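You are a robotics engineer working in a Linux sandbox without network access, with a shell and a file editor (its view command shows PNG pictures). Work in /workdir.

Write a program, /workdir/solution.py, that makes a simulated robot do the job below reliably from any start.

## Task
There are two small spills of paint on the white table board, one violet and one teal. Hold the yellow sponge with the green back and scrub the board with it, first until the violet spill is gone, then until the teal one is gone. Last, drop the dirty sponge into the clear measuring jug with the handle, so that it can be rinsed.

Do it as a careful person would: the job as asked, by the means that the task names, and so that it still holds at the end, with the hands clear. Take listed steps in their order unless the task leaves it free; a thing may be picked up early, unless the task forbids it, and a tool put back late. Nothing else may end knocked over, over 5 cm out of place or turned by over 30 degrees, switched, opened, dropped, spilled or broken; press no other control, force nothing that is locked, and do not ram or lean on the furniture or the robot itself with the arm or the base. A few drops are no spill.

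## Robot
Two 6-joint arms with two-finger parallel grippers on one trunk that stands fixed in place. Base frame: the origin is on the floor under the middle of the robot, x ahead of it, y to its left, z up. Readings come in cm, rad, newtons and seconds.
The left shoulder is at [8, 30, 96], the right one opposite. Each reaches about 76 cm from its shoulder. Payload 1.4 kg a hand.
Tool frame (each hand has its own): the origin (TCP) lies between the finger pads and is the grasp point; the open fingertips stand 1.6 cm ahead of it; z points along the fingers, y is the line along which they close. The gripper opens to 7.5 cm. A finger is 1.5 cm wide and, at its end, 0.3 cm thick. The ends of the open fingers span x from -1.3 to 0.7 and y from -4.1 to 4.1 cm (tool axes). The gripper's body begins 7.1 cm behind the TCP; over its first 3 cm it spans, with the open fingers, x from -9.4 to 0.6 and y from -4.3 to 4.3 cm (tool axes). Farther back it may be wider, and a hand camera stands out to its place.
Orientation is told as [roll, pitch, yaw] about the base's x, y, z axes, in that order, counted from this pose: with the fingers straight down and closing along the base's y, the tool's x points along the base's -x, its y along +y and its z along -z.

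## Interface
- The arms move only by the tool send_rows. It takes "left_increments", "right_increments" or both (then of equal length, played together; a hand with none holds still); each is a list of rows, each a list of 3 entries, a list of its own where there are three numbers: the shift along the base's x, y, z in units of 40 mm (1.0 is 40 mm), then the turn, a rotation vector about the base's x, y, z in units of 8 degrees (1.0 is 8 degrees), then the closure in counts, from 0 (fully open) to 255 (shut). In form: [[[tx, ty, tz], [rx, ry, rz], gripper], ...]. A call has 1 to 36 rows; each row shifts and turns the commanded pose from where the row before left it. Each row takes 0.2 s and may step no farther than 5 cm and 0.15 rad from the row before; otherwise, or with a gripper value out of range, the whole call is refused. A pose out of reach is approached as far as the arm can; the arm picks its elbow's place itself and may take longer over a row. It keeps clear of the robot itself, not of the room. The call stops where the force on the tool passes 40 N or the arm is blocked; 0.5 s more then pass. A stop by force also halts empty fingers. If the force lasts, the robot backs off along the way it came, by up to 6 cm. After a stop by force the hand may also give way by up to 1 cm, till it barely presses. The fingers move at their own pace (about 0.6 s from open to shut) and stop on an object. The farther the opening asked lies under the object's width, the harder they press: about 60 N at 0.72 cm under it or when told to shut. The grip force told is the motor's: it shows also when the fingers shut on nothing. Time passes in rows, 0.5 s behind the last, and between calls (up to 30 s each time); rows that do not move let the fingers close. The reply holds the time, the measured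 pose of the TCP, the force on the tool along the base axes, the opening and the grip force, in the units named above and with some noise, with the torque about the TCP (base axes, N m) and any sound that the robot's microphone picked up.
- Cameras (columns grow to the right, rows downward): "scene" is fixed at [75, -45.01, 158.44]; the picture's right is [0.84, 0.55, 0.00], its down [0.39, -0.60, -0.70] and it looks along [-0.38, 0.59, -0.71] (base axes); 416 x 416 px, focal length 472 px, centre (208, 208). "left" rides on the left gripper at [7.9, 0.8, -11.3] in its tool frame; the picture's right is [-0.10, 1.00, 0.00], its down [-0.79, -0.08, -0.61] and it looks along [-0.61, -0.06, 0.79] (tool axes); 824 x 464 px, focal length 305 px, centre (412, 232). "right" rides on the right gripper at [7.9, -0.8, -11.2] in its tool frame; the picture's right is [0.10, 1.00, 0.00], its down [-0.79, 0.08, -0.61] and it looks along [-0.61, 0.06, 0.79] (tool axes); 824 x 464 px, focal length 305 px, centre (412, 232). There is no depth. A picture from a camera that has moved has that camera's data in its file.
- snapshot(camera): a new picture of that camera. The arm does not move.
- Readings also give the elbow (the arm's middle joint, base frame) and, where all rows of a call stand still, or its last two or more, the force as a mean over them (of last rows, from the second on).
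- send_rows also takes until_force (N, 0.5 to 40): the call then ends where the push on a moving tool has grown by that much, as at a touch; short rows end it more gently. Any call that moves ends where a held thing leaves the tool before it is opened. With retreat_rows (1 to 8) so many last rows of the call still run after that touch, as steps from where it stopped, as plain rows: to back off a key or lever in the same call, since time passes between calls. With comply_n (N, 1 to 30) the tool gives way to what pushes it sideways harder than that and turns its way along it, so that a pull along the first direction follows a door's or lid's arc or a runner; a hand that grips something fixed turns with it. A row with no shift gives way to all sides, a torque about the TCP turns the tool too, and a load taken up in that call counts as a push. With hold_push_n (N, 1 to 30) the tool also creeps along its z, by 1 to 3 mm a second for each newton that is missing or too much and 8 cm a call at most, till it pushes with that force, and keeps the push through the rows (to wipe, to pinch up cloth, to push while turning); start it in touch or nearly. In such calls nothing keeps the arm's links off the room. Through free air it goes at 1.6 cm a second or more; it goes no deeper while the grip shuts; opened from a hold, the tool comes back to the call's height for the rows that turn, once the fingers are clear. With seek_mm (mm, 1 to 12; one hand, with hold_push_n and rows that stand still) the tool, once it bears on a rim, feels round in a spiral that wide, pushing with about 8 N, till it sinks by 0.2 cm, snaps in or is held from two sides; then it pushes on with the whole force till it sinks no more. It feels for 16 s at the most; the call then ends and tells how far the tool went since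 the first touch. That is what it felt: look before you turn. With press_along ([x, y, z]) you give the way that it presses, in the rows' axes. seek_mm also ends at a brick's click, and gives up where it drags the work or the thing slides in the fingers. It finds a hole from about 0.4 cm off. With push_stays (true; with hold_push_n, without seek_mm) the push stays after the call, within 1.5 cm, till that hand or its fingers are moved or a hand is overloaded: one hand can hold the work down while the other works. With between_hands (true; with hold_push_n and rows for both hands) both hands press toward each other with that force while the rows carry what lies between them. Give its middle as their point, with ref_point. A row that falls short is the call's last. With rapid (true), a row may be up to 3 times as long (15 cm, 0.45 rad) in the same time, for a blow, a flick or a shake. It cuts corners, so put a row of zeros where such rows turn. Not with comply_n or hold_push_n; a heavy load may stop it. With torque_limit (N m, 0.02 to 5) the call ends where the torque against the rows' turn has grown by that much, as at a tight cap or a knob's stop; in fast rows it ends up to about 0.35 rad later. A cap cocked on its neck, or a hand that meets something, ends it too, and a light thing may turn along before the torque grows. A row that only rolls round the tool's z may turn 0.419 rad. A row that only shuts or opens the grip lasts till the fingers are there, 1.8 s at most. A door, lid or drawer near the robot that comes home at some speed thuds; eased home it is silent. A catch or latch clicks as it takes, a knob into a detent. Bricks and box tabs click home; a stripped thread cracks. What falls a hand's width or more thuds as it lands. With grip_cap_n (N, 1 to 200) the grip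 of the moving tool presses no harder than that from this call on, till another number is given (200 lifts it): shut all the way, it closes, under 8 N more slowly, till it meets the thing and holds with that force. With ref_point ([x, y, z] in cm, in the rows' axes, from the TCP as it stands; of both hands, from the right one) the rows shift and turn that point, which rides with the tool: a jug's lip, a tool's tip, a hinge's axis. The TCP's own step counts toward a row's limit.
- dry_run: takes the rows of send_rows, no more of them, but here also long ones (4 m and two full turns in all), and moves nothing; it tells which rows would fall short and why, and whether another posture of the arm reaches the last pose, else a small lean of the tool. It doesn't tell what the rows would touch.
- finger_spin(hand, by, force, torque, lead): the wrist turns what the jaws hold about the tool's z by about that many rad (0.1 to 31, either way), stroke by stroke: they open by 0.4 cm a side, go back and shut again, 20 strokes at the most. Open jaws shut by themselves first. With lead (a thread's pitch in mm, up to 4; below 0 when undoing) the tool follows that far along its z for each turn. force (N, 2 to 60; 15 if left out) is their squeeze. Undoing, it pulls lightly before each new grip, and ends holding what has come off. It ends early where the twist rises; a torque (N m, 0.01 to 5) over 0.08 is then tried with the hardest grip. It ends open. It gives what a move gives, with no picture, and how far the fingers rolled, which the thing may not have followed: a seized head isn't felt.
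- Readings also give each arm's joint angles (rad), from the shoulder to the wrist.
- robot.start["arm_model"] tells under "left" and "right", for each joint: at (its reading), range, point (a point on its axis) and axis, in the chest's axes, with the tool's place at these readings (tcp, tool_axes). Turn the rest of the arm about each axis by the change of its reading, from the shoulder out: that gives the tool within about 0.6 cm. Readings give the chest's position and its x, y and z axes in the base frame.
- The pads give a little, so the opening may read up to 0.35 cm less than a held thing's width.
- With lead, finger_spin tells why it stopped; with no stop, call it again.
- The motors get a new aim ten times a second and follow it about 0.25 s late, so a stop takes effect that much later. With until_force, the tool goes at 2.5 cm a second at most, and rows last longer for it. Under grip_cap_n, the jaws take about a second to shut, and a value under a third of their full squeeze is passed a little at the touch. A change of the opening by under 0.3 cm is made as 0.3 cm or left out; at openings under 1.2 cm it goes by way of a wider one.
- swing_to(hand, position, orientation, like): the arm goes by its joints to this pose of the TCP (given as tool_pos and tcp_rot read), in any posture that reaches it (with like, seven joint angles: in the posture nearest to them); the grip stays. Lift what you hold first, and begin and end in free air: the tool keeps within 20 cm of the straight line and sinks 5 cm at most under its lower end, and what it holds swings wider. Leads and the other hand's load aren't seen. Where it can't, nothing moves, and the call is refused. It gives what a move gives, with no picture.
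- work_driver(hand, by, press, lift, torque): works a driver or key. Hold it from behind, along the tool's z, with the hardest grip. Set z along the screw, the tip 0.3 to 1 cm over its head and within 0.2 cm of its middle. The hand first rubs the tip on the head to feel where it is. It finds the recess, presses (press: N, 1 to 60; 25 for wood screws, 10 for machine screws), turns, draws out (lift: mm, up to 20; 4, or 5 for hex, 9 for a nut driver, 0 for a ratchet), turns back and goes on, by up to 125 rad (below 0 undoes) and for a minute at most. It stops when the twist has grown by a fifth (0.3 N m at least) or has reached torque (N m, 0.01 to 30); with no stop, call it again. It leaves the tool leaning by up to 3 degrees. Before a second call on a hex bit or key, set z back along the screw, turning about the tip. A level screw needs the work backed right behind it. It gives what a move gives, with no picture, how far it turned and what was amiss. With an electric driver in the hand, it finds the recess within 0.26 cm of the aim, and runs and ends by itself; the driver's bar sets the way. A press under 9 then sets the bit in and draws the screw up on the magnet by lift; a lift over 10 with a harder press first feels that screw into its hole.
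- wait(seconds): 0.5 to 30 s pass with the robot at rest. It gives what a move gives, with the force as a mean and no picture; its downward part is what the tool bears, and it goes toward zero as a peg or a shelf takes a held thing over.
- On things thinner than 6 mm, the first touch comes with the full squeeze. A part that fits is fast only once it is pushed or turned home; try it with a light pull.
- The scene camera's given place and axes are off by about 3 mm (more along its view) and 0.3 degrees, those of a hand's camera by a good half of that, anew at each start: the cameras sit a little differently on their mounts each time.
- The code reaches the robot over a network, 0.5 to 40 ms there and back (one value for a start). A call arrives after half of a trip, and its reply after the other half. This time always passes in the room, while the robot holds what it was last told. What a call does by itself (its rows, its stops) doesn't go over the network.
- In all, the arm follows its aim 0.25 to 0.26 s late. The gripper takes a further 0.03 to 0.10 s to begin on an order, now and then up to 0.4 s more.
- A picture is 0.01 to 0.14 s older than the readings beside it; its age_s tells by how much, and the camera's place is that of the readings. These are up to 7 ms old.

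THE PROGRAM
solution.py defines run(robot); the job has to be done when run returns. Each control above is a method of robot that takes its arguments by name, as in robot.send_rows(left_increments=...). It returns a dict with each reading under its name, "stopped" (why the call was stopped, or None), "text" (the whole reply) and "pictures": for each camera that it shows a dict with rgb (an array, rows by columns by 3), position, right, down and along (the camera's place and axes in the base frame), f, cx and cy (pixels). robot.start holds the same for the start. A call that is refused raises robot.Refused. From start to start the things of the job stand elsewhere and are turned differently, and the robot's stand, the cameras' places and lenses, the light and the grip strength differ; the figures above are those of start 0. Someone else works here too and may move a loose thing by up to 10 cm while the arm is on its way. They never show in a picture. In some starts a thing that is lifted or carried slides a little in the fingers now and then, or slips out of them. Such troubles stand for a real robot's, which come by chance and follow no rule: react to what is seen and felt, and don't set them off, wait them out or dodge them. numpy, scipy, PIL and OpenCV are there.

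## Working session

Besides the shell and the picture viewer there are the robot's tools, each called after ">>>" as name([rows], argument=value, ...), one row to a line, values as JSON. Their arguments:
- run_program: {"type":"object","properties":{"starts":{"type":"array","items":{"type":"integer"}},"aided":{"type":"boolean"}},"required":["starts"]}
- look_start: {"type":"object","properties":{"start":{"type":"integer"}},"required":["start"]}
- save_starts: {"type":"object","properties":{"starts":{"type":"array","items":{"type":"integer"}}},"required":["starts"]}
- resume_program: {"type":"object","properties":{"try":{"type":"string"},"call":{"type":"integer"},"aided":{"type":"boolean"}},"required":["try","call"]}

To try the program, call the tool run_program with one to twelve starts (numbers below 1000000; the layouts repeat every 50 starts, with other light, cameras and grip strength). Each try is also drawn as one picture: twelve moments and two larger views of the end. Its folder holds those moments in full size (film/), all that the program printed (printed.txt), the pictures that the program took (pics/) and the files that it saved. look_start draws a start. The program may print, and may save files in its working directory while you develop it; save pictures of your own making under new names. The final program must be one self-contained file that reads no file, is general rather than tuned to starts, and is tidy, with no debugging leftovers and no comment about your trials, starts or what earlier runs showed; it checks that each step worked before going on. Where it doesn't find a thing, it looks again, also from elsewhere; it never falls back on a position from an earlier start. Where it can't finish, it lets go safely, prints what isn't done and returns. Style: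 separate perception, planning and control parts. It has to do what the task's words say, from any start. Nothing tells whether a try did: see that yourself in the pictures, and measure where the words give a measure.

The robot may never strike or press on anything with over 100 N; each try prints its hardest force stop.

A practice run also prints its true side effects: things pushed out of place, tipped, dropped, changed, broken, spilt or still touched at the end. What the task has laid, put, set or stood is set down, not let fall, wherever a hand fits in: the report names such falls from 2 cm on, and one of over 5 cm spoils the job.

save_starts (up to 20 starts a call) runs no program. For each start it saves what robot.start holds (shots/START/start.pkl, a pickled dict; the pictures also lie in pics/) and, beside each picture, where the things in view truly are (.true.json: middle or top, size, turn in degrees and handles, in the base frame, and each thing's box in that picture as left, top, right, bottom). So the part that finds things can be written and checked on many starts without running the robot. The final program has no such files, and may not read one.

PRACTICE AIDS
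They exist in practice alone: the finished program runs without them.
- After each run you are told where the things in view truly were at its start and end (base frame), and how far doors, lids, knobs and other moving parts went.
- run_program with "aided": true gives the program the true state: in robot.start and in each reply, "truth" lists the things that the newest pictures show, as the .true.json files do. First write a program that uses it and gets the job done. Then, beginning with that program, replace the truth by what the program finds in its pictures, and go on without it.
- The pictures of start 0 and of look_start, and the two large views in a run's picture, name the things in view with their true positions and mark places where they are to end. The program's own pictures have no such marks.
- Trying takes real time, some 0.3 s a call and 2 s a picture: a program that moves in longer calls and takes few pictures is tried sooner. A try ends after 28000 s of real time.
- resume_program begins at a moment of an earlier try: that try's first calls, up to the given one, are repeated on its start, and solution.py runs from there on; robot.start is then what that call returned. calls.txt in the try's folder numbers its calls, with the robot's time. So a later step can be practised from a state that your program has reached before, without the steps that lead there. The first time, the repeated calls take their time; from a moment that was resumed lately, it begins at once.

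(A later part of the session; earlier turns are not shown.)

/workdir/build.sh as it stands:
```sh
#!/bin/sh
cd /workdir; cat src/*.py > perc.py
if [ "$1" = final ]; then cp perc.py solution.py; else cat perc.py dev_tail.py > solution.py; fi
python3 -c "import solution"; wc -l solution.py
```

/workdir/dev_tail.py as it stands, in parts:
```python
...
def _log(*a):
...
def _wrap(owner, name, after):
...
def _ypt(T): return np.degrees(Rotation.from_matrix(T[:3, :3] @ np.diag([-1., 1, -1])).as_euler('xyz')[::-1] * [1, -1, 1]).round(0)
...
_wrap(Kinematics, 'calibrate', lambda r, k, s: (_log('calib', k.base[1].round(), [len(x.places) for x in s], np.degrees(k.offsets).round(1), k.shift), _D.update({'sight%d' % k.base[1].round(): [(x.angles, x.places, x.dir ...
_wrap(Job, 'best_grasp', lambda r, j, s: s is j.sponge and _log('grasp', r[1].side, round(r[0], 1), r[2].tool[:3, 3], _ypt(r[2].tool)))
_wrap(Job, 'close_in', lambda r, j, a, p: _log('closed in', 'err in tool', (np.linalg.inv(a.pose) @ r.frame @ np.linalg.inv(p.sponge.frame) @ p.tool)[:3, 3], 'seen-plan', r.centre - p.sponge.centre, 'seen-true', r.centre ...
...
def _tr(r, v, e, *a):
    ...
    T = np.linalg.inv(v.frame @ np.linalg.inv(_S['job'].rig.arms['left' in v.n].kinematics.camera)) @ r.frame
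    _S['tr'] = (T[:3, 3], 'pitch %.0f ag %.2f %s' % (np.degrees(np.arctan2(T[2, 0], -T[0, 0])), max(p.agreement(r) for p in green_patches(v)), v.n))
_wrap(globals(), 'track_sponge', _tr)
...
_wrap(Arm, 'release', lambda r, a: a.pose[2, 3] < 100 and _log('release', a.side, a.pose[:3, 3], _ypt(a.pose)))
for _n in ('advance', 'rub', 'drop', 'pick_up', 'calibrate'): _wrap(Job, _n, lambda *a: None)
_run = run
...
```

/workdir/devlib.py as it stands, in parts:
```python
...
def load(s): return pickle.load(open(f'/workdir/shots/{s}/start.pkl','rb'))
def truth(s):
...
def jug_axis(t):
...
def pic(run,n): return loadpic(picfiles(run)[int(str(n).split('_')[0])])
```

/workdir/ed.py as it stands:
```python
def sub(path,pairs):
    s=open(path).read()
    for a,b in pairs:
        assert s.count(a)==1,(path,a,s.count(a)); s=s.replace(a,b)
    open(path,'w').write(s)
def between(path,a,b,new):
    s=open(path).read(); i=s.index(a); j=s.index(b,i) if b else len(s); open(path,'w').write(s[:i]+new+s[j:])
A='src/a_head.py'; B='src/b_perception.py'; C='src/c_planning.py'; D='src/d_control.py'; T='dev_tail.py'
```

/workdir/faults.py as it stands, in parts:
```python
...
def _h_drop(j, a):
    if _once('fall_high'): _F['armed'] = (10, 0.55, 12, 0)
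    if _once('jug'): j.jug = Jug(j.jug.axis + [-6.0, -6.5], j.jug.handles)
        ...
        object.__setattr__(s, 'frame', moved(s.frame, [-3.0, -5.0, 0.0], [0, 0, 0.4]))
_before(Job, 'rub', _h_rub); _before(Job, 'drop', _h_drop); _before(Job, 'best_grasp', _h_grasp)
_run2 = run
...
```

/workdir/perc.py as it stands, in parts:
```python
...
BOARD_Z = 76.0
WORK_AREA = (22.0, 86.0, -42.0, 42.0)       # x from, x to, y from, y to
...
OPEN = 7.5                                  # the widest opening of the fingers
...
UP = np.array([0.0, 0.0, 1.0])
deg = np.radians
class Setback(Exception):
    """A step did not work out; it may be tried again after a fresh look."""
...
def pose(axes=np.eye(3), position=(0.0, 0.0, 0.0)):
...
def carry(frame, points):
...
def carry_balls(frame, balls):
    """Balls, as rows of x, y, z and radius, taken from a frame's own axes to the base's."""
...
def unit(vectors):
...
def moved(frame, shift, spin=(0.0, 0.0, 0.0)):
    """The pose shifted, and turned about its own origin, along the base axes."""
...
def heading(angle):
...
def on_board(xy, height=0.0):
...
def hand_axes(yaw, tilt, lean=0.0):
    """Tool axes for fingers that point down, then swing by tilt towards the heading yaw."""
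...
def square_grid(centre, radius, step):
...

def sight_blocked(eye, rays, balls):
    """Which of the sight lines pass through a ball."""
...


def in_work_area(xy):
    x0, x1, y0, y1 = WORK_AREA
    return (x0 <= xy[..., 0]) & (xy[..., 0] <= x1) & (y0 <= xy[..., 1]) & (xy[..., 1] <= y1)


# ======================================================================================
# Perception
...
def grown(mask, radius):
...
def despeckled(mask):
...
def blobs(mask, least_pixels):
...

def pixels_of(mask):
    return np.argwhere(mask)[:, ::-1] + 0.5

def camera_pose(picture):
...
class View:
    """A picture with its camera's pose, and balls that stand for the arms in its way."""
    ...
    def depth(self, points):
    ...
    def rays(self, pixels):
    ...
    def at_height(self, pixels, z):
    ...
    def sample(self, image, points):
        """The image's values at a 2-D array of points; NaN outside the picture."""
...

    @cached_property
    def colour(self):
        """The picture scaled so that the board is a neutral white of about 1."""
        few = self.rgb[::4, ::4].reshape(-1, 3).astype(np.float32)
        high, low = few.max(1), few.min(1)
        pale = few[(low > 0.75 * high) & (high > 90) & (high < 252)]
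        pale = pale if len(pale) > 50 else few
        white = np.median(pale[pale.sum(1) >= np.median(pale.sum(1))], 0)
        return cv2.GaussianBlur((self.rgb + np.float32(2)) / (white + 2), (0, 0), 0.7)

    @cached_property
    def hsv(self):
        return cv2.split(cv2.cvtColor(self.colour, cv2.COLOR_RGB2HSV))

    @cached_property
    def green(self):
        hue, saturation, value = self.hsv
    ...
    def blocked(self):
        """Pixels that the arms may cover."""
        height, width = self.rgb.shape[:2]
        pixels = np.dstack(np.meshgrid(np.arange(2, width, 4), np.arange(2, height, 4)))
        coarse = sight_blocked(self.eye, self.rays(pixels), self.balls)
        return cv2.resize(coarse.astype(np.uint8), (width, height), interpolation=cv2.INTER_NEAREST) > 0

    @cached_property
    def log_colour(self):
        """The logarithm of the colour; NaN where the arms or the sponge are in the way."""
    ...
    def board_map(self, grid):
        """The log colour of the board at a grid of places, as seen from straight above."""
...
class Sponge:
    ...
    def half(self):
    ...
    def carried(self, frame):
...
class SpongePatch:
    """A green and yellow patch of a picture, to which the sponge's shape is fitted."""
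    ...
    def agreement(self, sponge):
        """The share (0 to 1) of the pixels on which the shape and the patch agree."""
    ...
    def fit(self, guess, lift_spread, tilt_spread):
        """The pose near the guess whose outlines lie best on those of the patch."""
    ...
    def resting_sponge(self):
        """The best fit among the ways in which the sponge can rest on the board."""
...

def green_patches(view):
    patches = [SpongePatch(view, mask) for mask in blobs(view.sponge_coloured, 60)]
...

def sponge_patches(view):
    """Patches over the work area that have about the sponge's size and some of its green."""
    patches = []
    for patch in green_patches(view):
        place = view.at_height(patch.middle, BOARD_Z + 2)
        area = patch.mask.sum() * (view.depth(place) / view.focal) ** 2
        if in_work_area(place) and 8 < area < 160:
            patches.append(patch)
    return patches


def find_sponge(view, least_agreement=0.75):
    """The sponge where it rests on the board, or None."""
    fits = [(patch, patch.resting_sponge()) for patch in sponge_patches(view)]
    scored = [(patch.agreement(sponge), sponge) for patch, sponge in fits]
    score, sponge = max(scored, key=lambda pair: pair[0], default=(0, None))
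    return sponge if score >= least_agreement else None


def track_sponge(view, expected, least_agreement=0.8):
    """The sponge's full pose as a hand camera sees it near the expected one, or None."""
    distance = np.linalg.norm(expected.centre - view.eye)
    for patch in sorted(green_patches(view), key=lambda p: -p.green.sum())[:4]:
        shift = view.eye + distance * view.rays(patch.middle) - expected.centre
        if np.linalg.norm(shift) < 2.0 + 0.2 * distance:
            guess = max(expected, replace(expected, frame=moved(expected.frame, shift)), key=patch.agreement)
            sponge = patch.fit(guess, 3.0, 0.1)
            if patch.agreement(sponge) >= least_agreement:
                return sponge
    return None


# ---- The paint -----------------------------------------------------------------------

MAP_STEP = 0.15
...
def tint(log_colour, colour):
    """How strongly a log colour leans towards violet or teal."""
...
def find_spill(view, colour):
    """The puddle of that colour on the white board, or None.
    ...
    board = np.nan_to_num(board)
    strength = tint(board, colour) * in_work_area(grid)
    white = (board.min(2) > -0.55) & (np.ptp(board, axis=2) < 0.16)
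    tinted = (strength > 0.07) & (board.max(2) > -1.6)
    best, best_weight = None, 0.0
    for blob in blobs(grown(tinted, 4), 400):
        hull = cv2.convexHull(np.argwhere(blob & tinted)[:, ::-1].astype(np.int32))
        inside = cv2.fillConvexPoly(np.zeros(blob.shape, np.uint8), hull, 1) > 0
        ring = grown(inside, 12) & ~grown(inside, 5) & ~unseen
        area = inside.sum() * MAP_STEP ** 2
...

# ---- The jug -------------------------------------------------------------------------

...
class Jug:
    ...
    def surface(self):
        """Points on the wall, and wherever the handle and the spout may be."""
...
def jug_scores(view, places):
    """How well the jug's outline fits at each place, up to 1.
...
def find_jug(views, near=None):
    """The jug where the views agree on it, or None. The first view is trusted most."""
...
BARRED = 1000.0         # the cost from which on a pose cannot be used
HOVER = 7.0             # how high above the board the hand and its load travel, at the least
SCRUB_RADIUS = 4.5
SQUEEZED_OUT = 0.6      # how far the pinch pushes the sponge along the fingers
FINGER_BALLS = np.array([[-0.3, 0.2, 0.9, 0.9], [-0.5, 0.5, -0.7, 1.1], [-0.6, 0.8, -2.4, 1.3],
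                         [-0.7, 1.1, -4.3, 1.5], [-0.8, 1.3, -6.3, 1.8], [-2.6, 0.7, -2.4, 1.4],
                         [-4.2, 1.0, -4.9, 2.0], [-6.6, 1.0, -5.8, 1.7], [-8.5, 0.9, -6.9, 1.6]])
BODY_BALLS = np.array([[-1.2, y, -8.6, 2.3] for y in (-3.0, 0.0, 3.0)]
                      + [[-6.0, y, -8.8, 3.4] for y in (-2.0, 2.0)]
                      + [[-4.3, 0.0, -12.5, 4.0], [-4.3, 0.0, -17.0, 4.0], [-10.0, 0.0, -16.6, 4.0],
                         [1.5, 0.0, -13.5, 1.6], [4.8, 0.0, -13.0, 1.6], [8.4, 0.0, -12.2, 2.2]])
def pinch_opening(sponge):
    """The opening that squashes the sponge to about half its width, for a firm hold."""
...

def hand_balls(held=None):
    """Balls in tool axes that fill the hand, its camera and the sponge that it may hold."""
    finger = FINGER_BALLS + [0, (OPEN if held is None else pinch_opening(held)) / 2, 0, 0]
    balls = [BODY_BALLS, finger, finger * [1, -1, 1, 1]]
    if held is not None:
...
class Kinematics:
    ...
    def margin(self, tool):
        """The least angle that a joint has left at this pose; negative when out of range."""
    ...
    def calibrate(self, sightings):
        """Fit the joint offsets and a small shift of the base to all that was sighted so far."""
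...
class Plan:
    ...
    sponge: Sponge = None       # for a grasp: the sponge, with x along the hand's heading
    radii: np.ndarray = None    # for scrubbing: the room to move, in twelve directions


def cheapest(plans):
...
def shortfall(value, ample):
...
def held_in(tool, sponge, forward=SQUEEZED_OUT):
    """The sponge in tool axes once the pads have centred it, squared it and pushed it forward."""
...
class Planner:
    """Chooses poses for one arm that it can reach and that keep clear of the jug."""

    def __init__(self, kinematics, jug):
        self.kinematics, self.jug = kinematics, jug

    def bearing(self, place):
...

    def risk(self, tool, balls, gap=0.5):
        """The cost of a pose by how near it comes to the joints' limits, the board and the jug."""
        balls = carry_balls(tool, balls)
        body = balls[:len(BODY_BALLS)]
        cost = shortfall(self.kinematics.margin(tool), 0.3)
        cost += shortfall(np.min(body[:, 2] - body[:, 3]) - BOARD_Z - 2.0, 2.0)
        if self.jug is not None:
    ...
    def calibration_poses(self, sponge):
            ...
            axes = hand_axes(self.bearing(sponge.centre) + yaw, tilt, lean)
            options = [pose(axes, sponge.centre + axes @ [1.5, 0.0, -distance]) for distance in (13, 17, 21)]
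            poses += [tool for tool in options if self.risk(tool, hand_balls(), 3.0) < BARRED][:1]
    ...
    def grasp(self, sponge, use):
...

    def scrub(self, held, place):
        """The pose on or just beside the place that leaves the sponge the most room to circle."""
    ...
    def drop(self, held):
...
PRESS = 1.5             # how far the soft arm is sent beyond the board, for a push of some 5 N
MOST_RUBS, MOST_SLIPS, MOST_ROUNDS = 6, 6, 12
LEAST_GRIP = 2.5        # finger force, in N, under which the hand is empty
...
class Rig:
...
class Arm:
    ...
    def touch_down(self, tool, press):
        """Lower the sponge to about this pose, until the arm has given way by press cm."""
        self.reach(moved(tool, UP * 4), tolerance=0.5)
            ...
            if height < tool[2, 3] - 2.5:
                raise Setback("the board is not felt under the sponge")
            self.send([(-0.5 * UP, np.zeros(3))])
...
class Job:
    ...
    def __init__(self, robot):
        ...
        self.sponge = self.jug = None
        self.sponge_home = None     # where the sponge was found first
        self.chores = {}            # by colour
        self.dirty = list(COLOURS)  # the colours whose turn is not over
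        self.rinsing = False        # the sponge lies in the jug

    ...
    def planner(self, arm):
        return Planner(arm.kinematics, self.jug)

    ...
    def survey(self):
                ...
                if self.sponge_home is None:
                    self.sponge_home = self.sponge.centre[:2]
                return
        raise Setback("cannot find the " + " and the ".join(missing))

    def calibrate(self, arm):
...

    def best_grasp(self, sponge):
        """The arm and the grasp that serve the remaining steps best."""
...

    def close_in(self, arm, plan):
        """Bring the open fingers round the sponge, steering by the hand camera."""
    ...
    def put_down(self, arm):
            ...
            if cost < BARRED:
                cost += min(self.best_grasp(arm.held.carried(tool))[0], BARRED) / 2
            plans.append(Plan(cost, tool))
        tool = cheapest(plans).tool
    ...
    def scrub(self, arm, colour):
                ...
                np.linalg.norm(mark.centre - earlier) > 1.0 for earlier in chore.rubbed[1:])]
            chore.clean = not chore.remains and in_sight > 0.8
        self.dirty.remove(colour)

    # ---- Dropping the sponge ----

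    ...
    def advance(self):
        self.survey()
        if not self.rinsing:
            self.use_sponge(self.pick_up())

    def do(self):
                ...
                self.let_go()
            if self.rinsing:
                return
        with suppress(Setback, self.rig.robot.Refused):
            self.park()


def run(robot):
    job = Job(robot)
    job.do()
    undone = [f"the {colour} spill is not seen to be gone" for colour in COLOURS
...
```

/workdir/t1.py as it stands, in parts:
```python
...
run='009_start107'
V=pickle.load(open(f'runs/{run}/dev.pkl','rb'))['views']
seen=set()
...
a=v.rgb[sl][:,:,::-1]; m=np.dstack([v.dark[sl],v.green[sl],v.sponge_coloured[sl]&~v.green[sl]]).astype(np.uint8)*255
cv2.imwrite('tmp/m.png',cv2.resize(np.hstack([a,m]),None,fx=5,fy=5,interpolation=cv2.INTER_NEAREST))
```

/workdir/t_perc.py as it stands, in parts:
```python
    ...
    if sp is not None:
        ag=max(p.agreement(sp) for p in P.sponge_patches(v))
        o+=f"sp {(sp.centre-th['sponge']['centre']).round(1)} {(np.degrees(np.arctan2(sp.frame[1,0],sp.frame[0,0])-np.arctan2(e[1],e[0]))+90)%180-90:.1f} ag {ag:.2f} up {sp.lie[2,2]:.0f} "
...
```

>>> run_program(starts=[154,163], aided=true)

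```text
start 154: the program ran to its end; ended at 140 s after 96 calls; force stops 0; side effects: none; picture: runs/010_start154/film.png
truly, at the start (base frame, cm): sponge middle [47.6, -8.8, 77.6]; measuring jug middle [47.2, 12.9, 83.2], turned -118.0 degrees; paper towel middle [68.8, 34.0, 76.0], its own corners [[49.1, 32.5, 76.1], [70.3, 14.4, 76.0], [88.4, 35.6, 76.0], [67.2, 53.7, 76.1]], 100% lying open; wet bloom painting middle [31.5, 63.5, 83.6], turned -70.0 degrees; spirit level middle [70.4, -15.9, 78.6], turned -45.0 degrees; cream grip mat middle [30.3, 61.4, 76.2], turned -35.0 degrees; paint tray middle [26.5, 61.9, 81.1], turned to 0.0 degrees (shut 0.0, open 360.0); dial middle [78.5, 10.6, 80.8], turned to 0.0 degrees (shut 0.0, open 355.0); timer middle [78.5, 10.6, 77.7], turned -45.0 degrees
truly, at the end (base frame, cm): sponge middle [52.9, -10.4, 77.6]; measuring jug middle [47.2, 12.9, 83.2], turned -118.0 degrees; wet bloom painting middle [31.5, 63.5, 83.6], turned -70.0 degrees; paint tray middle [26.5, 61.9, 81.1], turned to 0.0 degrees (shut 0.0, open 360.0); cream grip mat middle [30.3, 61.4, 76.2], turned -35.0 degrees
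truly, parts that move: paint tray turns from 0 (shut) to 360 (open) degrees: 0 at the start, 0 to 0 on the way, 0 at the end; dial turns from 0 (shut) to 355 (open) degrees: 0 at the start, 0 to 0 on the way, 0 at the end; gas knob of the torch turns from 0 (shut) to 90 (open) degrees: 0 at the start, 0 to 0 on the way, 0 at the end
25 1.0 (5, -3) z [ 0.3  0.1 -0.4] hand [ 4.5 -1.9 -0.1] sponge [ 4.3 -1.9  0. ] turn 0.0 [-6.8, -1.4, 5.0]
25 2.0 (-5, 3) z [ 0.8  0.3 -0.9] hand [-2.   1.6 -0.1] sponge [ 0.1  0.7 -0. ] turn -3.0 [4.8, -2.6, 6.5]
45 1.5 (3, 4) z [ 1.1  0.6 -0.2] hand [3.2 3.  0. ] sponge [ 3.5  3.1 -0. ] turn 0.0 [-7.3, -5.7, 5.7]
10 0.6 (-3, -4) z [-1.  -0.5 -0.3] hand [-2. -3.  0.] sponge [-2.6 -3.5  0. ] turn -11.0 [5.6, 4.4, 1.6]
Not done: the violet spill is not seen to be gone; the teal spill is not seen to be gone; the sponge is not seen in the jug

start 163: the program ran to its end; ended at 134 s after 93 calls; force stops 0; side effects: none; picture: runs/010_start163/film.png
truly, at the start (base frame, cm): sponge middle [45.6, -8.6, 77.6]; measuring jug middle [50.3, 20.4, 83.2], turned -136.0 degrees; paper towel middle [68.8, 41.1, 76.0], its own corners [[49.1, 39.6, 76.1], [70.3, 21.4, 76.0], [88.4, 42.7, 76.0], [67.2, 60.8, 76.1]], 100% lying open; spirit level middle [70.4, -8.8, 78.6], turned -45.0 degrees; dial middle [78.5, 17.7, 80.8], turned to 0.0 degrees (shut 0.0, open 355.0); cream grip mat middle [30.3, 68.5, 76.2], turned -35.0 degrees; timer middle [78.5, 17.7, 77.7], turned -45.0 degrees
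truly, at the end (base frame, cm): sponge middle [49.8, -3.5, 77.6]; measuring jug middle [50.3, 20.4, 83.2], turned -136.0 degrees; paint tray middle [26.5, 69.0, 81.1], turned to 0.0 degrees (shut 0.0, open 360.0); cream grip mat middle [30.3, 68.5, 76.2], turned -35.0 degrees
truly, parts that move: dial turns from 0 (shut) to 355 (open) degrees: 0 at the start, 0 to 0 on the way, 0 at the end; paint tray turns from 0 (shut) to 360 (open) degrees: 0 at the start, 0 to 0 on the way, 0 at the end
25 1.0 (5, -3) z [ 0.5  0.3 -0.2] hand [ 4.4 -1.7  0. ] sponge [ 4.2 -1.6  0. ] turn -1.0 [-7.1, 1.0, 5.2]
25 2.0 (-5, 3) z [ 1.   0.4 -0.5] hand [-1.9  1.8 -0. ] sponge [-4.   2.5  0. ] turn -1.0 [4.7, -2.8, 6.6]
45 1.5 (3, 4) z [ 1.4  0.8 -0.1] hand [3.2 3.5 0.2] sponge [3.7 3.7 0. ] turn 3.0 [-3.9, -3.6, 5.9]
10 0.6 (-3, -4) z [0.1 0.  0.1] hand [-2.3 -2.5 -0.2] sponge [0.3 0.4 0. ] turn 5.0 [3.5, 4.6, 3.5]
Not done: the violet spill is not seen to be gone; the teal spill is not seen to be gone; the sponge is not seen in the jug
```

```bash
cd /workdir && cp -r src src_009 && python3 - <<'E'
from ed import *
sub(A,[('''def sight_blocked(''','''def work_grid(step):
    x0, x1, y0, y1 = WORK_AREA
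    return np.stack(np.meshgrid(np.arange(x0, x1, step), np.arange(y0, y1, step), indexing="ij"), -1)


def sight_blocked(''')])
between(B,'def green_patches(view):','# ---- The paint','''def sponge_patches(view):
    """The green and yellow patches of a picture, largest first."""
    return [SpongePatch(view, mask) for mask in sorted(blobs(view.sponge_coloured, 60), key=np.sum)[::-1]]


def find_sponge(view, least_agreement=0.75):
    """The sponge where it rests on the board, or None."""
    best = None
    for patch in sponge_patches(view):
        place = view.at_height(patch.middle, BOARD_Z + 2)
        area = patch.mask.sum() * (view.depth(place) / view.focal) ** 2
        if in_work_area(place) and 12 < area < 160:
            sponge = patch.resting_sponge()
            if patch.agreement(sponge) >= least_agreement:
                best, least_agreement = sponge, patch.agreement(sponge)
    return best


def track_sponge(view, expected, least_agreement=0.8):
    """The sponge's full pose as a hand camera sees it near the expected one, or None."""
    distance = np.linalg.norm(expected.centre - view.eye)
    for patch in sponge_patches(view)[:8]:
        shift = view.eye + distance * view.rays(patch.middle) - expected.centre
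        if np.linalg.norm(shift) < 2.0 + 0.2 * distance:
            guess = max(expected, replace(expected, frame=moved(expected.frame, shift)), key=patch.agreement)
            sponge = patch.fit(guess, 3.0, 0.1)
            if patch.agreement(sponge) >= least_agreement:
                return sponge
    return None


''')
sub(B,[('''def pixels_of(mask):''','''def filled_hull(mask):
    hull = cv2.convexHull(np.argwhere(mask)[:, ::-1].astype(np.int32))
    return cv2.fillConvexPoly(np.zeros(mask.shape, np.uint8), hull, 1) > 0


def is_white(log_colour):
    return (log_colour.min(2) > -0.55) & (np.ptp(log_colour, axis=2) < 0.16)


def pixels_of(mask):'''),
('''    x0, x1, y0, y1 = WORK_AREA
    grid = square_grid([(x0 + x1) / 2, (y0 + y1) / 2], max(x1 - x0, y1 - y0) / 2, MAP_STEP)
    board = view.board_map(grid)
''','''    grid = work_grid(MAP_STEP)
    board = view.board_map(grid)
'''),
('''    strength = tint(board, colour) * in_work_area(grid)
    white = (board.min(2) > -0.55) & (np.ptp(board, axis=2) < 0.16)
''','''    strength, white = tint(board, colour), is_white(board)
'''),
('''        hull = cv2.convexHull(np.argwhere(blob & tinted)[:, ::-1].astype(np.int32))
        inside = cv2.fillConvexPoly(np.zeros(blob.shape, np.uint8), hull, 1) > 0
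''','''        inside = filled_hull(blob & tinted)
'''),
('''    x0, x1, y0, y1 = WORK_AREA
    centre, radius = ([(x0 + x1) / 2, (y0 + y1) / 2], (y1 - y0) / 2) if near is None else (near, 14.0)
    grid = square_grid(centre, radius, 0.5)
    maps = [jug_scores(view, grid.reshape(-1, 2)).reshape(grid.shape[:2]) * in_work_area(grid) for view in views]
''','''    grid = work_grid(0.5) if near is None else square_grid(near, 14.0, 0.5)
    maps = [jug_scores(view, grid.reshape(-1, 2)).reshape(grid.shape[:2]) for view in views]
'''),
('''# ---- The jug ----''','''# ---- Other things --------------------------------------------------------------------

def find_clutter(views, sponge, spills):
    """Points round whatever else is on the board: there no view shows it bare."""
    grid = work_grid(0.5)
    scene, *others = [view.board_map(grid) for view in views]
    board = filled_hull(max(blobs(is_white(scene), 1), key=np.sum))
    taken = ~grown(~board, 4) & ~is_white(scene) & ~np.isnan(scene[..., 0])
    for other in others:
        taken &= grown(~is_white(other), 2)
    from_sponge = np.abs(carry(np.linalg.inv(sponge.frame), on_board(grid)))[..., :2]
    taken &= np.any(from_sponge > sponge.half[:2] + 1.2, axis=-1)
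    for spill in spills:
        taken &= np.linalg.norm(grid - spill.centre, axis=-1) > spill.radius + 2.0
    taken = despeckled(taken)
    return grid[taken & grown(~taken, 1)]


# ---- The jug ----'''),
])
sub(C,[('''SCRUB_RADIUS = 4.5
''','''CLUTTER_HEIGHT = 5.5    # how tall the other things near the work are taken to be
SCRUB_RADIUS = 4.5
DRAG_LENGTH, DRAG_OPENING = 9.0, 2.0
FINGERTIP = np.array([-0.6, 0.0, 1.6])
'''),
('''def hand_balls(held=None):
    """Balls in tool axes that fill the hand, its camera and the sponge that it may hold."""
    finger = FINGER_BALLS + [0, (OPEN if held is None else pinch_opening(held)) / 2, 0, 0]
''','''def hand_balls(held=None, opening=OPEN):
    """Balls in tool axes that fill the hand, its camera and the sponge that it may hold."""
    finger = FINGER_BALLS + [0, (opening if held is None else pinch_opening(held)) / 2, 0, 0]
'''),
('''    radii: np.ndarray = None    # for scrubbing: the room to move, in twelve directions
''','''    radii: np.ndarray = None    # for scrubbing: the room to move, in twelve directions
    shift: np.ndarray = None    # for dragging: the way to go
'''),
('''    """Chooses poses for one arm that it can reach and that keep clear of the jug."""

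    def __init__(self, kinematics, jug):
        self.kinematics, self.jug = kinematics, jug
''','''    """Chooses poses for one arm that it can reach and that keep clear of the jug and the clutter."""

    def __init__(self, kinematics, jug, clutter):
        self.kinematics, self.jug, self.clutter = kinematics, jug, clutter
'''),
('''    def risk(self, tool, balls, gap=0.5):
        """The cost of a pose by how near it comes to the joints' limits, the board and the jug."""
        balls = carry_balls(tool, balls)
        body = balls[:len(BODY_BALLS)]
        cost = shortfall(self.kinematics.margin(tool), 0.3)
''','''    def room_from_clutter(self, balls):
        low = balls[balls[:, 2] - balls[:, 3] < BOARD_Z + CLUTTER_HEIGHT]
        return np.min(cdist(low[:, :2], self.clutter) - low[:, 3:], initial=np.inf)

    def is_cramped(self, grasp):
        return grasp.cost >= BARRED or self.room_from_clutter(carry_balls(grasp.tool, hand_balls())) < 0

    def risk(self, tool, balls, gap=0.5):
        """The cost of a pose by how near it comes to the joints' limits, the board and the things."""
        balls = carry_balls(tool, balls)
        body = balls[:len(BODY_BALLS)]
        cost = shortfall(self.kinematics.margin(tool), 0.3)
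        cost += 3 * np.clip(1 - self.room_from_clutter(balls) / 1.5, 0, 3) ** 2
'''),
('''for distance in (13, 17, 21)]''','''for distance in (13, 17, 21, 26)]'''),
('''    def scrub(self, held, place):''','''    def drag(self, sponge, goal):
        """The fingertips' pose on top of the sponge, and the shift that draws it into the open."""
        obstacles = np.vstack([self.jug.surface[:, :2], self.clutter])

        def worth(shift):
            places = (sponge.centre + np.outer([0.3, 0.6, 1.0], shift))[:, :2]
            room = np.minimum(cdist(places, obstacles).min(1), 9.0)
            return room.sum() - 0.5 * np.linalg.norm(places[-1] - goal)

        shift = max(DRAG_LENGTH * heading(deg(np.arange(0, 360, 15))), key=worth)
        touch = sponge.centre + UP * sponge.half[2] + 0.35 * sponge.half[:2].min() * unit(shift)
        plans, balls = [], hand_balls(opening=DRAG_OPENING)
        for swing, tilt in product(deg(np.arange(-90, 91, 15)), deg([10, 20, 30, 40, 50])):
            axes = hand_axes(self.bearing(touch) + swing, tilt)
            tool = pose(axes, touch - axes @ FINGERTIP)
            cost = sum(self.risk(moved(tool, way), balls) for way in (0, shift / 2, shift, UP * 6))
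            plans.append(Plan(cost + abs(swing) + 2 * abs(tilt - deg(25)), tool, shift=shift))
        return cheapest(plans)

    def scrub(self, held, place):'''),
])
between(D,'    def best_grasp(self, sponge):','    def close_in(','''    def choose(self, planning):
        """The arm whose plan is the cheapest, calibrated if the plan can be used, and that plan."""
        while True:
            plans = {arm: planning(arm, self.sponge) for arm in self.rig.arms}
            arm = min(plans, key=lambda each: plans[each].cost + 2 * (not each.calibrated))
            if arm.calibrated or plans[arm].cost >= BARRED:
                return arm, plans[arm]
            self.calibrate(arm)

    def plan_grasp(self, arm, sponge):
        """The grasp that serves the remaining steps best, the earlier ones above all."""
        planner, costs = self.planner(arm), {}

        def use(held):
            key = np.ptp(held.corners, axis=0).round(1).tobytes()
            if key not in costs:
                steps = [planner.scrub(held, self.chores[colour].spill.centre) for colour in self.dirty]
                steps.append(planner.drop(held))
                costs[key] = sum(min(step.cost, BARRED / 2 / 3 ** k) for k, step in enumerate(steps))
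            return costs[key]

        return planner.grasp(sponge, use)

    def drag_clear(self):
        """Draw the sponge out of a cramped place with the fingertips, towards the spills' middle."""
        self.drags += 1
        goal = np.mean([chore.spill.centre for chore in self.chores.values()], axis=0)
        arm, plan = self.choose(lambda each, sponge: self.planner(each).drag(sponge, goal))
        if plan.cost >= BARRED:
            raise Setback("no hand can touch the sponge")
        arm.opening = DRAG_OPENING
        self.travel(arm, moved(plan.tool, UP * HOVER))
        arm.touch_down(plan.tool, PRESS)
        arm.follow([moved(arm.pose, plan.shift)], 0.8)
        self.rise(arm, HOVER)
        arm.release()

    def pick_up(self, arm, plan):
        if plan.cost >= BARRED:
            raise Setback("no hand can get at the sponge")
        sponge = self.close_in(arm, plan)
        arm.pinch(held_in(arm.pose, sponge))

''')
sub(D,[('MOST_RUBS, MOST_SLIPS, MOST_ROUNDS = 6, 6, 12','MOST_RUBS, MOST_SLIPS, MOST_DRAGS, MOST_ROUNDS = 8, 6, 4, 16'),
('''        self.sponge_home = None     # where the sponge was found first
''','''        self.sponge_home = None     # where the sponge was found first
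        self.clutter = np.zeros((0, 2))
        self.drags = 0
'''),
('Planner(arm.kinematics, self.jug)','Planner(arm.kinematics, self.jug, self.clutter)'),
('''                    self.sponge_home = self.sponge.centre[:2]
''','''                    self.sponge_home = self.sponge.centre[:2]
                spills = [chore.spill for chore in self.chores.values()]
                self.clutter = find_clutter([scene] + views, self.sponge, spills)
'''),
('''                cost += min(self.best_grasp(arm.held.carried(tool))[0], BARRED) / 2
''','''                grasps = [self.plan_grasp(each, arm.held.carried(tool)) for each in self.rig.arms]
                cost += min(cheapest(grasps).cost, BARRED) / 2
'''),
('''        if not self.rinsing:
            self.use_sponge(self.pick_up())
''','''        if self.rinsing:
            return
        arm, plan = self.choose(self.plan_grasp)
        if self.planner(arm).is_cramped(plan) and self.drags < MOST_DRAGS:
            self.drag_clear()
        else:
            self.pick_up(arm, plan)
            self.use_sponge(arm)
'''),
('''            chore.clean = not chore.remains and in_sight > 0.8
''','''            chore.clean = not chore.remains and in_sight > 0.8
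            if not chore.clean and len(chore.rubbed) % 3 == 0:
                raise Setback("this hold does not get the paint off")
'''),
('''                    raise Setback("the board is not felt under the sponge")''' .replace('    raise','raise',1),'''                raise Setback("nothing is felt under the hand")'''),
('''        """Lower the sponge to about this pose, until''','''        """Lower the hand to about this pose, until'''),
])
sub(T,[("_wrap(Job, 'best_grasp', lambda r, j, s: s is j.sponge and _log('grasp', r[1].side, round(r[0], 1), r[2].tool[:3, 3], _ypt(r[2].tool)))",
"_wrap(Job, 'choose', lambda r, j, s: _log('choose', r[0].side, round(r[1].cost, 1), r[1].tool[:3, 3], _ypt(r[1].tool), 'shift', r[1].shift, 'clutter', round(j.planner(r[0]).room_from_clutter(carry_balls(r[1].tool, hand_balls())), 1)))"),
('green_patches(v)','sponge_patches(v)'),("'drop', 'pick_up', 'calibrate')","'drop', 'pick_up', 'calibrate', 'drag_clear')")])
E
./build.sh; cat > t_cl.py <<'E'
# clutter maps from the first survey of runs
import perc as P, sys, time
from devlib import *
ims=[]
for a in sys.argv[1:]:
    run,_,k=a.partition(':'); k=int(k or 0)
    V={}
    for n,f,b in pickle.load(open(f'runs/{run}/dev.pkl','rb'))['views']: V[int(n.split('_')[0])]=(n,f,b)
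    if k<0: k=max(V)-2
    vs=[P.View(pic(run,V[i][0]),*V[i][1:]) for i in (k,k+1,k+2)]
    s=P.find_sponge(vs[0]); sp=[x for x in (P.find_spill(vs[0],c) for c in P.COLOURS) if x]
    j=P.find_jug(vs)
    cl=P.find_clutter(vs,s,sp)
    g=P.work_grid(0.25); im=np.nan_to_num(vs[0].sample(vs[0].rgb.astype(np.float32),P.on_board(g))).astype(np.uint8)[:,:,::-1].copy()
    for p in cl: cv2.circle(im,(int((p[1]+42)*4),int((p[0]-22)*4)),1,(255,0,0),-1)
    cv2.circle(im,(int((j.axis[1]+42)*4),int((j.axis[0]-22)*4)),20,(0,160,0),1); cv2.circle(im,(int((s.centre[1]+42)*4),int((s.centre[0]-22)*4)),3,(255,0,255),-1)
    cv2.putText(im,a[4:]+' %d %d'%(len(sp),len(cl)),(3,14),0,.5,(0,0,255),1); ims.append(im)
while len(ims)%5: ims.append(ims[0]*0)
cv2.imwrite('tmp/m.png',np.vstack([np.hstack(ims[i:i+5]) for i in range(0,len(ims),5)]))
E
python3 t_cl.py 009_start10{0,5,6,7}:-1 009_start{101,104,110,114,116,119} 008_start{51,52,53,58,59,61,62,67} 007_start{16,18}
```

```text
1478 solution.py
```

View /workdir/tmp/m.png

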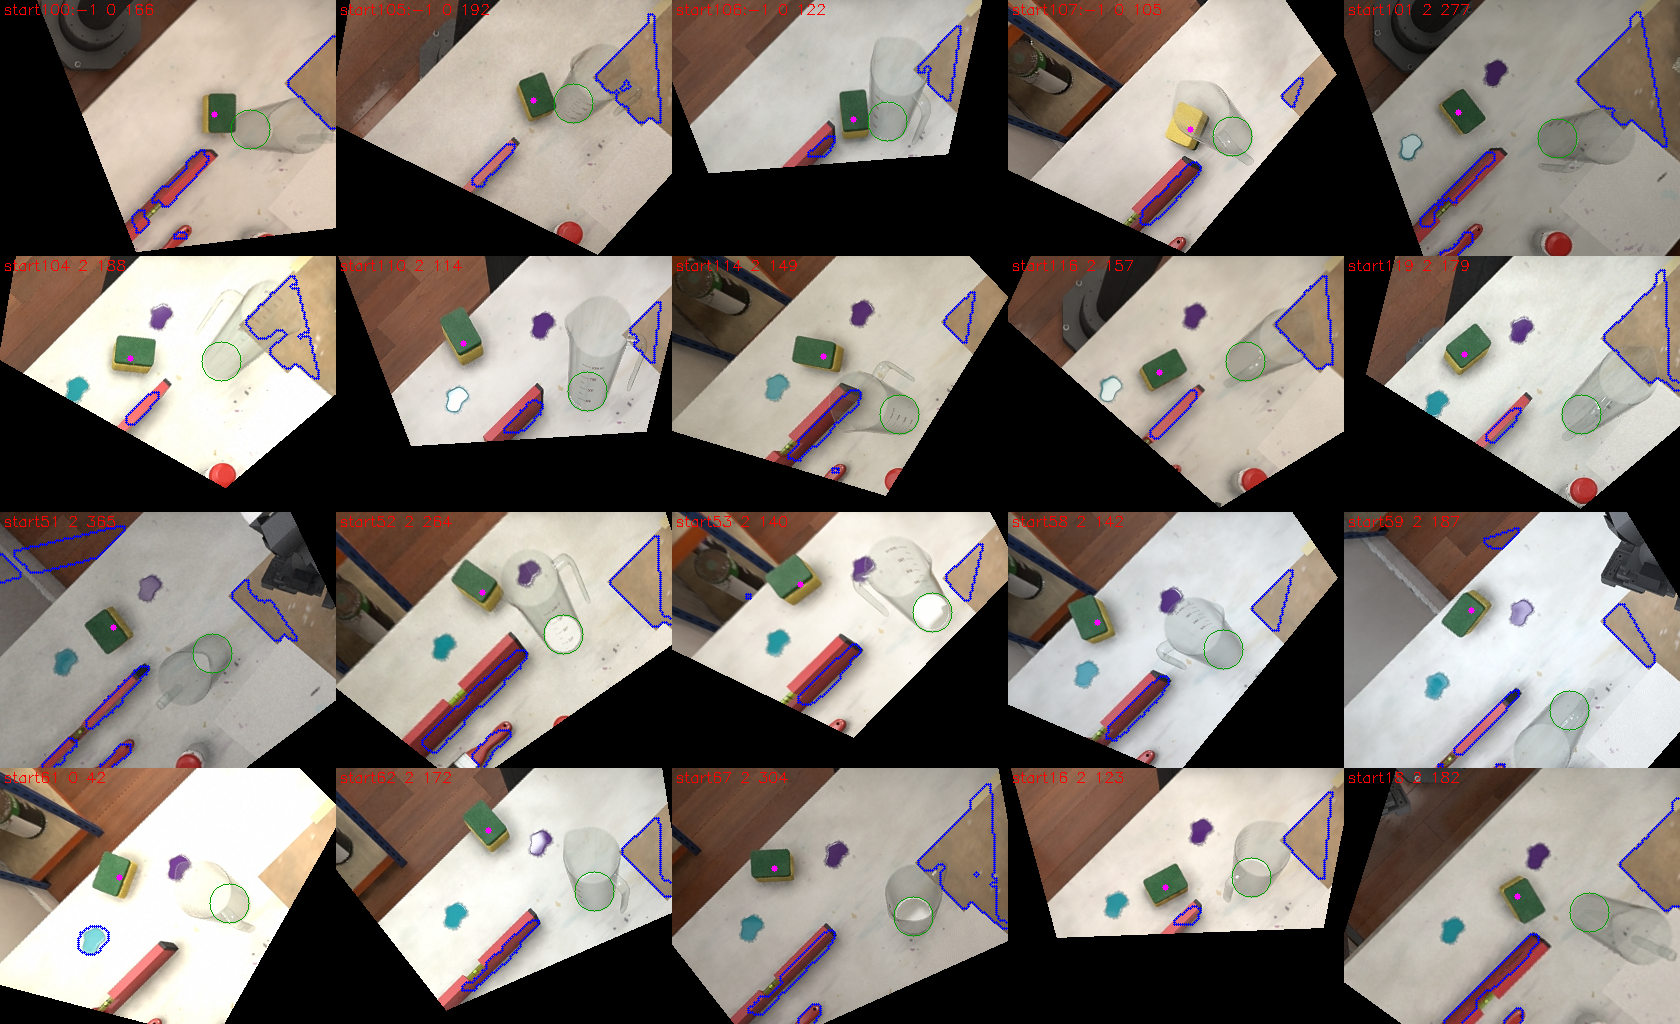

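```bash
cd /workdir && cp perc.py perc_old.py && python3 - <<'E'
from ed import *
between(B,'''    @cached_property
    def colour(self):''','''    @cached_property
    def hsv''','''    @cached_property
    def coarse_pixels(self):
        height, width = self.rgb.shape[:2]
        return np.dstack(np.meshgrid(np.arange(2, width, 4), np.arange(2, height, 4)))

    @cached_property
    def colour(self):
        """The picture scaled so that the board is a neutral white of about 1."""
        few = self.rgb[2::4, 2::4].astype(np.float32)
        over_board = in_work_area(self.at_height(self.coarse_pixels, BOARD_Z))
        pale = few[over_board & (few.min(2) > 0.7 * few.max(2)) & (few.max(2) > 80)]
        pale = pale if len(pale) > 50 else few.reshape(-1, 3)
        white = np.median(pale[pale.sum(1) >= np.median(pale.sum(1))], 0)
        return cv2.GaussianBlur((self.rgb + np.float32(2)) / (white + 2), (0, 0), 0.7)

''')
sub(B,[('''        height, width = self.rgb.shape[:2]
        pixels = np.dstack(np.meshgrid(np.arange(2, width, 4), np.arange(2, height, 4)))
        coarse = sight_blocked(self.eye, self.rays(pixels), self.balls)
        return cv2.resize(coarse.astype(np.uint8), (width, height), interpolation=cv2.INTER_NEAREST) > 0
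''','''        coarse = sight_blocked(self.eye, self.rays(self.coarse_pixels), self.balls).astype(np.uint8)
        return cv2.resize(coarse, self.rgb.shape[1::-1], interpolation=cv2.INTER_NEAREST) > 0
'''),('taken &= grown(~is_white(other), 2)','taken &= grown(~is_white(other), 5)')])
E
./build.sh; cat t_perc.py
```

```text
1481 solution.py
import time,sys,perc as P
from devlib import *
for s in range(20):
    d=load(s); th=truth(s); v=P.View(d['pictures']['scene']); t=time.time()
    sp=P.find_sponge(v,0); t1=time.time()-t
    c=np.array(th['sponge']['corners'])[:,:2]; e=max([c[1]-c[0],c[2]-c[1]],key=np.linalg.norm)
    o=f'{s} '
    if sp is not None:
        ag=max(p.agreement(sp) for p in P.sponge_patches(v))
        o+=f"sp {(sp.centre-th['sponge']['centre']).round(1)} {(np.degrees(np.arctan2(sp.frame[1,0],sp.frame[0,0])-np.arctan2(e[1],e[0]))+90)%180-90:.1f} ag {ag:.2f} up {sp.lie[2,2]:.0f} "
    for col in P.COLOURS:
        q=P.find_spill(v,col); o+=f'| {q.centre.round(1)} r{q.radius:.1f} ' if q else '| none '
    j,a=jug_axis(th['measuring jug']); b,sc=P.find_jug(v,None,0)
    G=P.square_grid([54,0],42,.5).reshape(-1,2); G=G[P.in_work_area(G)&(np.linalg.norm(G-j,axis=1)>3)]; m,se=P.jug_evidence(v,G,.45)
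    print(o,'| jug',(b-j).round(1),round(float(sc),2),'2nd %.2f'%(m/np.maximum(se,.75)).max(),'t %.1f %.1f'%(t1,time.time()-t))
```

>>> save_starts(starts=[200,201,202,203,204,205,206,207,208,209,210,211,212,213,214,215,216,217,218,219])

```text
shots/200: start.pkl, pics/000_scene.true.json, pics/000_right.true.json, pics/000_left.true.json
shots/201: start.pkl, pics/000_scene.true.json, pics/000_right.true.json, pics/000_left.true.json
shots/202: start.pkl, pics/000_scene.true.json, pics/000_right.true.json, pics/000_left.true.json
shots/203: start.pkl, pics/000_scene.true.json, pics/000_right.true.json, pics/000_left.true.json
shots/204: start.pkl, pics/000_scene.true.json, pics/000_right.true.json, pics/000_left.true.json
shots/205: start.pkl, pics/000_scene.true.json, pics/000_right.true.json, pics/000_left.true.json
shots/206: start.pkl, pics/000_scene.true.json, pics/000_right.true.json, pics/000_left.true.json
shots/207: start.pkl, pics/000_scene.true.json, pics/000_right.true.json, pics/000_left.true.json
shots/208: start.pkl, pics/000_scene.true.json, pics/000_right.true.json, pics/000_left.true.json
shots/209: start.pkl, pics/000_scene.true.json, pics/000_right.true.json, pics/000_left.true.json
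shots/210: start.pkl, pics/000_scene.true.json, pics/000_right.true.json, pics/000_left.true.json
shots/211: start.pkl, pics/000_scene.true.json, pics/000_right.true.json, pics/000_left.true.json
shots/212: start.pkl, pics/000_scene.true.json, pics/000_right.true.json, pics/000_left.true.json
shots/213: start.pkl, pics/000_scene.true.json, pics/000_right.true.json, pics/000_left.true.json
shots/214: start.pkl, pics/000_scene.true.json, pics/000_right.true.json, pics/000_left.true.json
shots/215: start.pkl, pics/000_scene.true.json, pics/000_right.true.json, pics/000_left.true.json
shots/216: start.pkl, pics/000_scene.true.json, pics/000_right.true.json, pics/000_left.true.json
shots/217: start.pkl, pics/000_scene.true.json, pics/000_right.true.json, pics/000_left.true.json
shots/218: start.pkl, pics/000_scene.true.json, pics/000_right.true.json, pics/000_left.true.json
shots/219: start.pkl, pics/000_scene.true.json, pics/000_right.true.json, pics/000_left.true.json
```

>>> save_starts(starts=[250,251,252,253,254,255,256,257,258,259,260,261,262,263,264,265,266,267,268,269])

```text
shots/250: start.pkl, pics/000_scene.true.json, pics/000_right.true.json, pics/000_left.true.json
shots/251: start.pkl, pics/000_scene.true.json, pics/000_right.true.json, pics/000_left.true.json
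shots/252: start.pkl, pics/000_scene.true.json, pics/000_right.true.json, pics/000_left.true.json
shots/253: start.pkl, pics/000_scene.true.json, pics/000_right.true.json, pics/000_left.true.json
shots/254: start.pkl, pics/000_scene.true.json, pics/000_right.true.json, pics/000_left.true.json
shots/255: start.pkl, pics/000_scene.true.json, pics/000_right.true.json, pics/000_left.true.json
shots/256: start.pkl, pics/000_scene.true.json, pics/000_right.true.json, pics/000_left.true.json
shots/257: start.pkl, pics/000_scene.true.json, pics/000_right.true.json, pics/000_left.true.json
shots/258: start.pkl, pics/000_scene.true.json, pics/000_right.true.json, pics/000_left.true.json
shots/259: start.pkl, pics/000_scene.true.json, pics/000_right.true.json, pics/000_left.true.json
shots/260: start.pkl, pics/000_scene.true.json, pics/000_right.true.json, pics/000_left.true.json
shots/261: start.pkl, pics/000_scene.true.json, pics/000_right.true.json, pics/000_left.true.json
shots/262: start.pkl, pics/000_scene.true.json, pics/000_right.true.json, pics/000_left.true.json
shots/263: start.pkl, pics/000_scene.true.json, pics/000_right.true.json, pics/000_left.true.json
shots/264: start.pkl, pics/000_scene.true.json, pics/000_right.true.json, pics/000_left.true.json
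shots/265: start.pkl, pics/000_scene.true.json, pics/000_right.true.json, pics/000_left.true.json
shots/266: start.pkl, pics/000_scene.true.json, pics/000_right.true.json, pics/000_left.true.json
shots/267: start.pkl, pics/000_scene.true.json, pics/000_right.true.json, pics/000_left.true.json
shots/268: start.pkl, pics/000_scene.true.json, pics/000_right.true.json, pics/000_left.true.json
shots/269: start.pkl, pics/000_scene.true.json, pics/000_right.true.json, pics/000_left.true.json
```

```bash
cd /workdir && nproc && cat > t_perc.py <<'E'
# perception on saved starts (scene view) and on the first survey of runs; prints only what is odd
import sys,perc as P
from devlib import *
from multiprocessing import Pool
def one(s):
    d=load(s); th=truth(s); p=d['pictures']['scene']
    class R: start=d
    rig=P.Rig(R); v=P.View(p,P.camera_pose(p),rig.balls()); v0=P.View(p,P.camera_pose(p),np.zeros((0,4)))
    sp=P.find_sponge(v,0); o=[]
    ag=max(q.agreement(sp) for q in P.sponge_patches(v)) if sp else 0
    e=np.linalg.norm(sp.centre-th['sponge']['centre']) if sp else 99
    if e>1.1 or ag<.88: o.append('sponge e%.1f ag%.2f'%(e,ag))
    off=np.array(th['paper towel']['centre'][:2])-[68.8,41.1] if 'paper towel' in th else None
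    for col,ref in zip(P.COLOURS,([36.8,5.8],[55.1,-15.3])):
        q=P.find_spill(v0,col)
        if q is None: o.append(col+' none')
        elif off is not None and (np.linalg.norm(q.centre-ref-off)>1.2 or not 2.7<q.radius<4): o.append('%s %s r%.1f'%(col,(q.centre-ref-off).round(1),q.radius))
    j,a=jug_axis(th['measuring jug']); J=P.find_jug([v])
    if J is None: o.append('jug none')
    elif np.linalg.norm(J.axis-j)>1.1: o.append('jug e%.1f'%np.linalg.norm(J.axis-j))
    w=np.nanmedian(v.sample(p['rgb'].astype(np.float32),P.on_board(P.square_grid(th['sponge']['centre'],9,1))).reshape(-1,3),0)
    return s,w.round().astype(int).tolist(),o
if __name__=='__main__':
    S=sorted(int(os.path.basename(x)) for x in glob.glob('shots/*'))
    R=Pool(4).map(one,S)
    for r in R:
        if r[2]: print(*r)
    W=np.array([r[1] for r in R]); print(len(R),'white range',W.min(0),W.max(0),'saturated',[r[0] for r in R if max(r[1])>=250])
E
OMP_NUM_THREADS=1 python3 t_perc.py
```

```text
2
1 [173, 165, 152] ['sponge e1.6 ag0.83', 'violet [1.3 0.7] r3.6', 'teal [1.5 0.8] r3.8']
5 [200, 194, 181] ['sponge e0.6 ag0.88']
6 [180, 176, 165] ['jug none']
9 [233, 227, 216] ['sponge e0.5 ag0.69']
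11 [203, 187, 165] ['sponge e1.1 ag0.90', 'jug e1.2']
18 [182, 178, 168] ['teal none']
218 [176, 187, 182] ['sponge e1.0 ag0.80', 'teal [ 1.1 -0.7] r3.8']
252 [218, 213, 200] ['sponge e0.7 ag0.84']
255 [191, 194, 187] ['jug e1.1']
256 [214, 197, 180] ['sponge e1.4 ag0.93', 'violet [-0.5  1.3] r3.6', 'teal [-0.7  1.1] r3.7', 'jug e1.2']
258 [145, 143, 134] ['sponge e1.2 ag0.92', 'teal [-0.4 -1.2] r3.8']
262 [129, 129, 102] ['sponge e1.0 ag0.88', 'violet [ 1.1 -0.7] r3.5']
264 [212, 207, 193] ['jug e1.2']
267 [148, 142, 132] ['sponge e0.7 ag0.88']
60 white range [129 121  88] [247 232 223] saturated []
```

```bash
cd /workdir && cat > t_sv.py <<'E'
import sys,perc as P, perc_old as O
from devlib import *
from multiprocessing import Pool
def one(run):
    V={}
    for n,f,b in pickle.load(open(f'runs/{run}/dev.pkl','rb'))['views']: V[int(n.split('_')[0])]=(n,f,b)
    o=''
    for M in (O,P):
        for i in (0,1,2):
            v=M.View(pic(run,V[i][0]),*V[i][1:])
            o+=''.join(c if r else '-' for c,r in zip('svt',[M.find_sponge(v)]+[M.find_spill(v,c) for c in M.COLOURS]))+' '
        o+='| '
    return run,o
if __name__=='__main__':
    runs=[os.path.basename(x) for x in sorted(glob.glob('runs/00[789]_*'))]
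    for r,o in Pool(2).map(one,runs):
        a,b,_=o.split('| ')
        if a!=b or not b.startswith('svt'): print(r,o)
    print(len(runs))
E
OMP_NUM_THREADS=1 python3 t_sv.py; sed -i "s/_F\['armed'\] = (10, 0.55, 12, 0)/_F['armed'] = (10, 0.45 + 0.2 * (int(j.sponge_home[0] * 1000) % 10) \/ 9, 12, 0)/; s/_before(Job, 'best_grasp', _h_grasp)/_before(Job, 'choose', lambda j, p: None); _before(Job, 'plan_grasp', lambda j, a, s: _h_grasp(j, s))/" faults.py; cat >> faults.py <<'E'
if _SKIP:
    def _noscrub(j, arm, colour):
        j.chores[colour].clean = True; j.dirty.remove(colour)
        if not j.dirty: j.travel(arm, holding_over(arm.held, np.mean([c.spill.centre for c in j.chores.values()], 0), 0.3, 9))
    Job.scrub = _noscrub
E
./build.sh; (echo "_KINDS = ['fall_high']; _SKIP = True"; cat faults.py) >> solution.py; python3 -c "import solution"
```

```text
007_start4 svt svt -vt | svt svt svt | 
007_start7 svt svt -vt | svt svt svt | 
008_start61 s-- svt svt | svt svt svt | 
009_start101 svt svt sv- | svt svt svt | 
009_start113 svt svt svt | svt svt -vt | 
28
1481 solution.py
```

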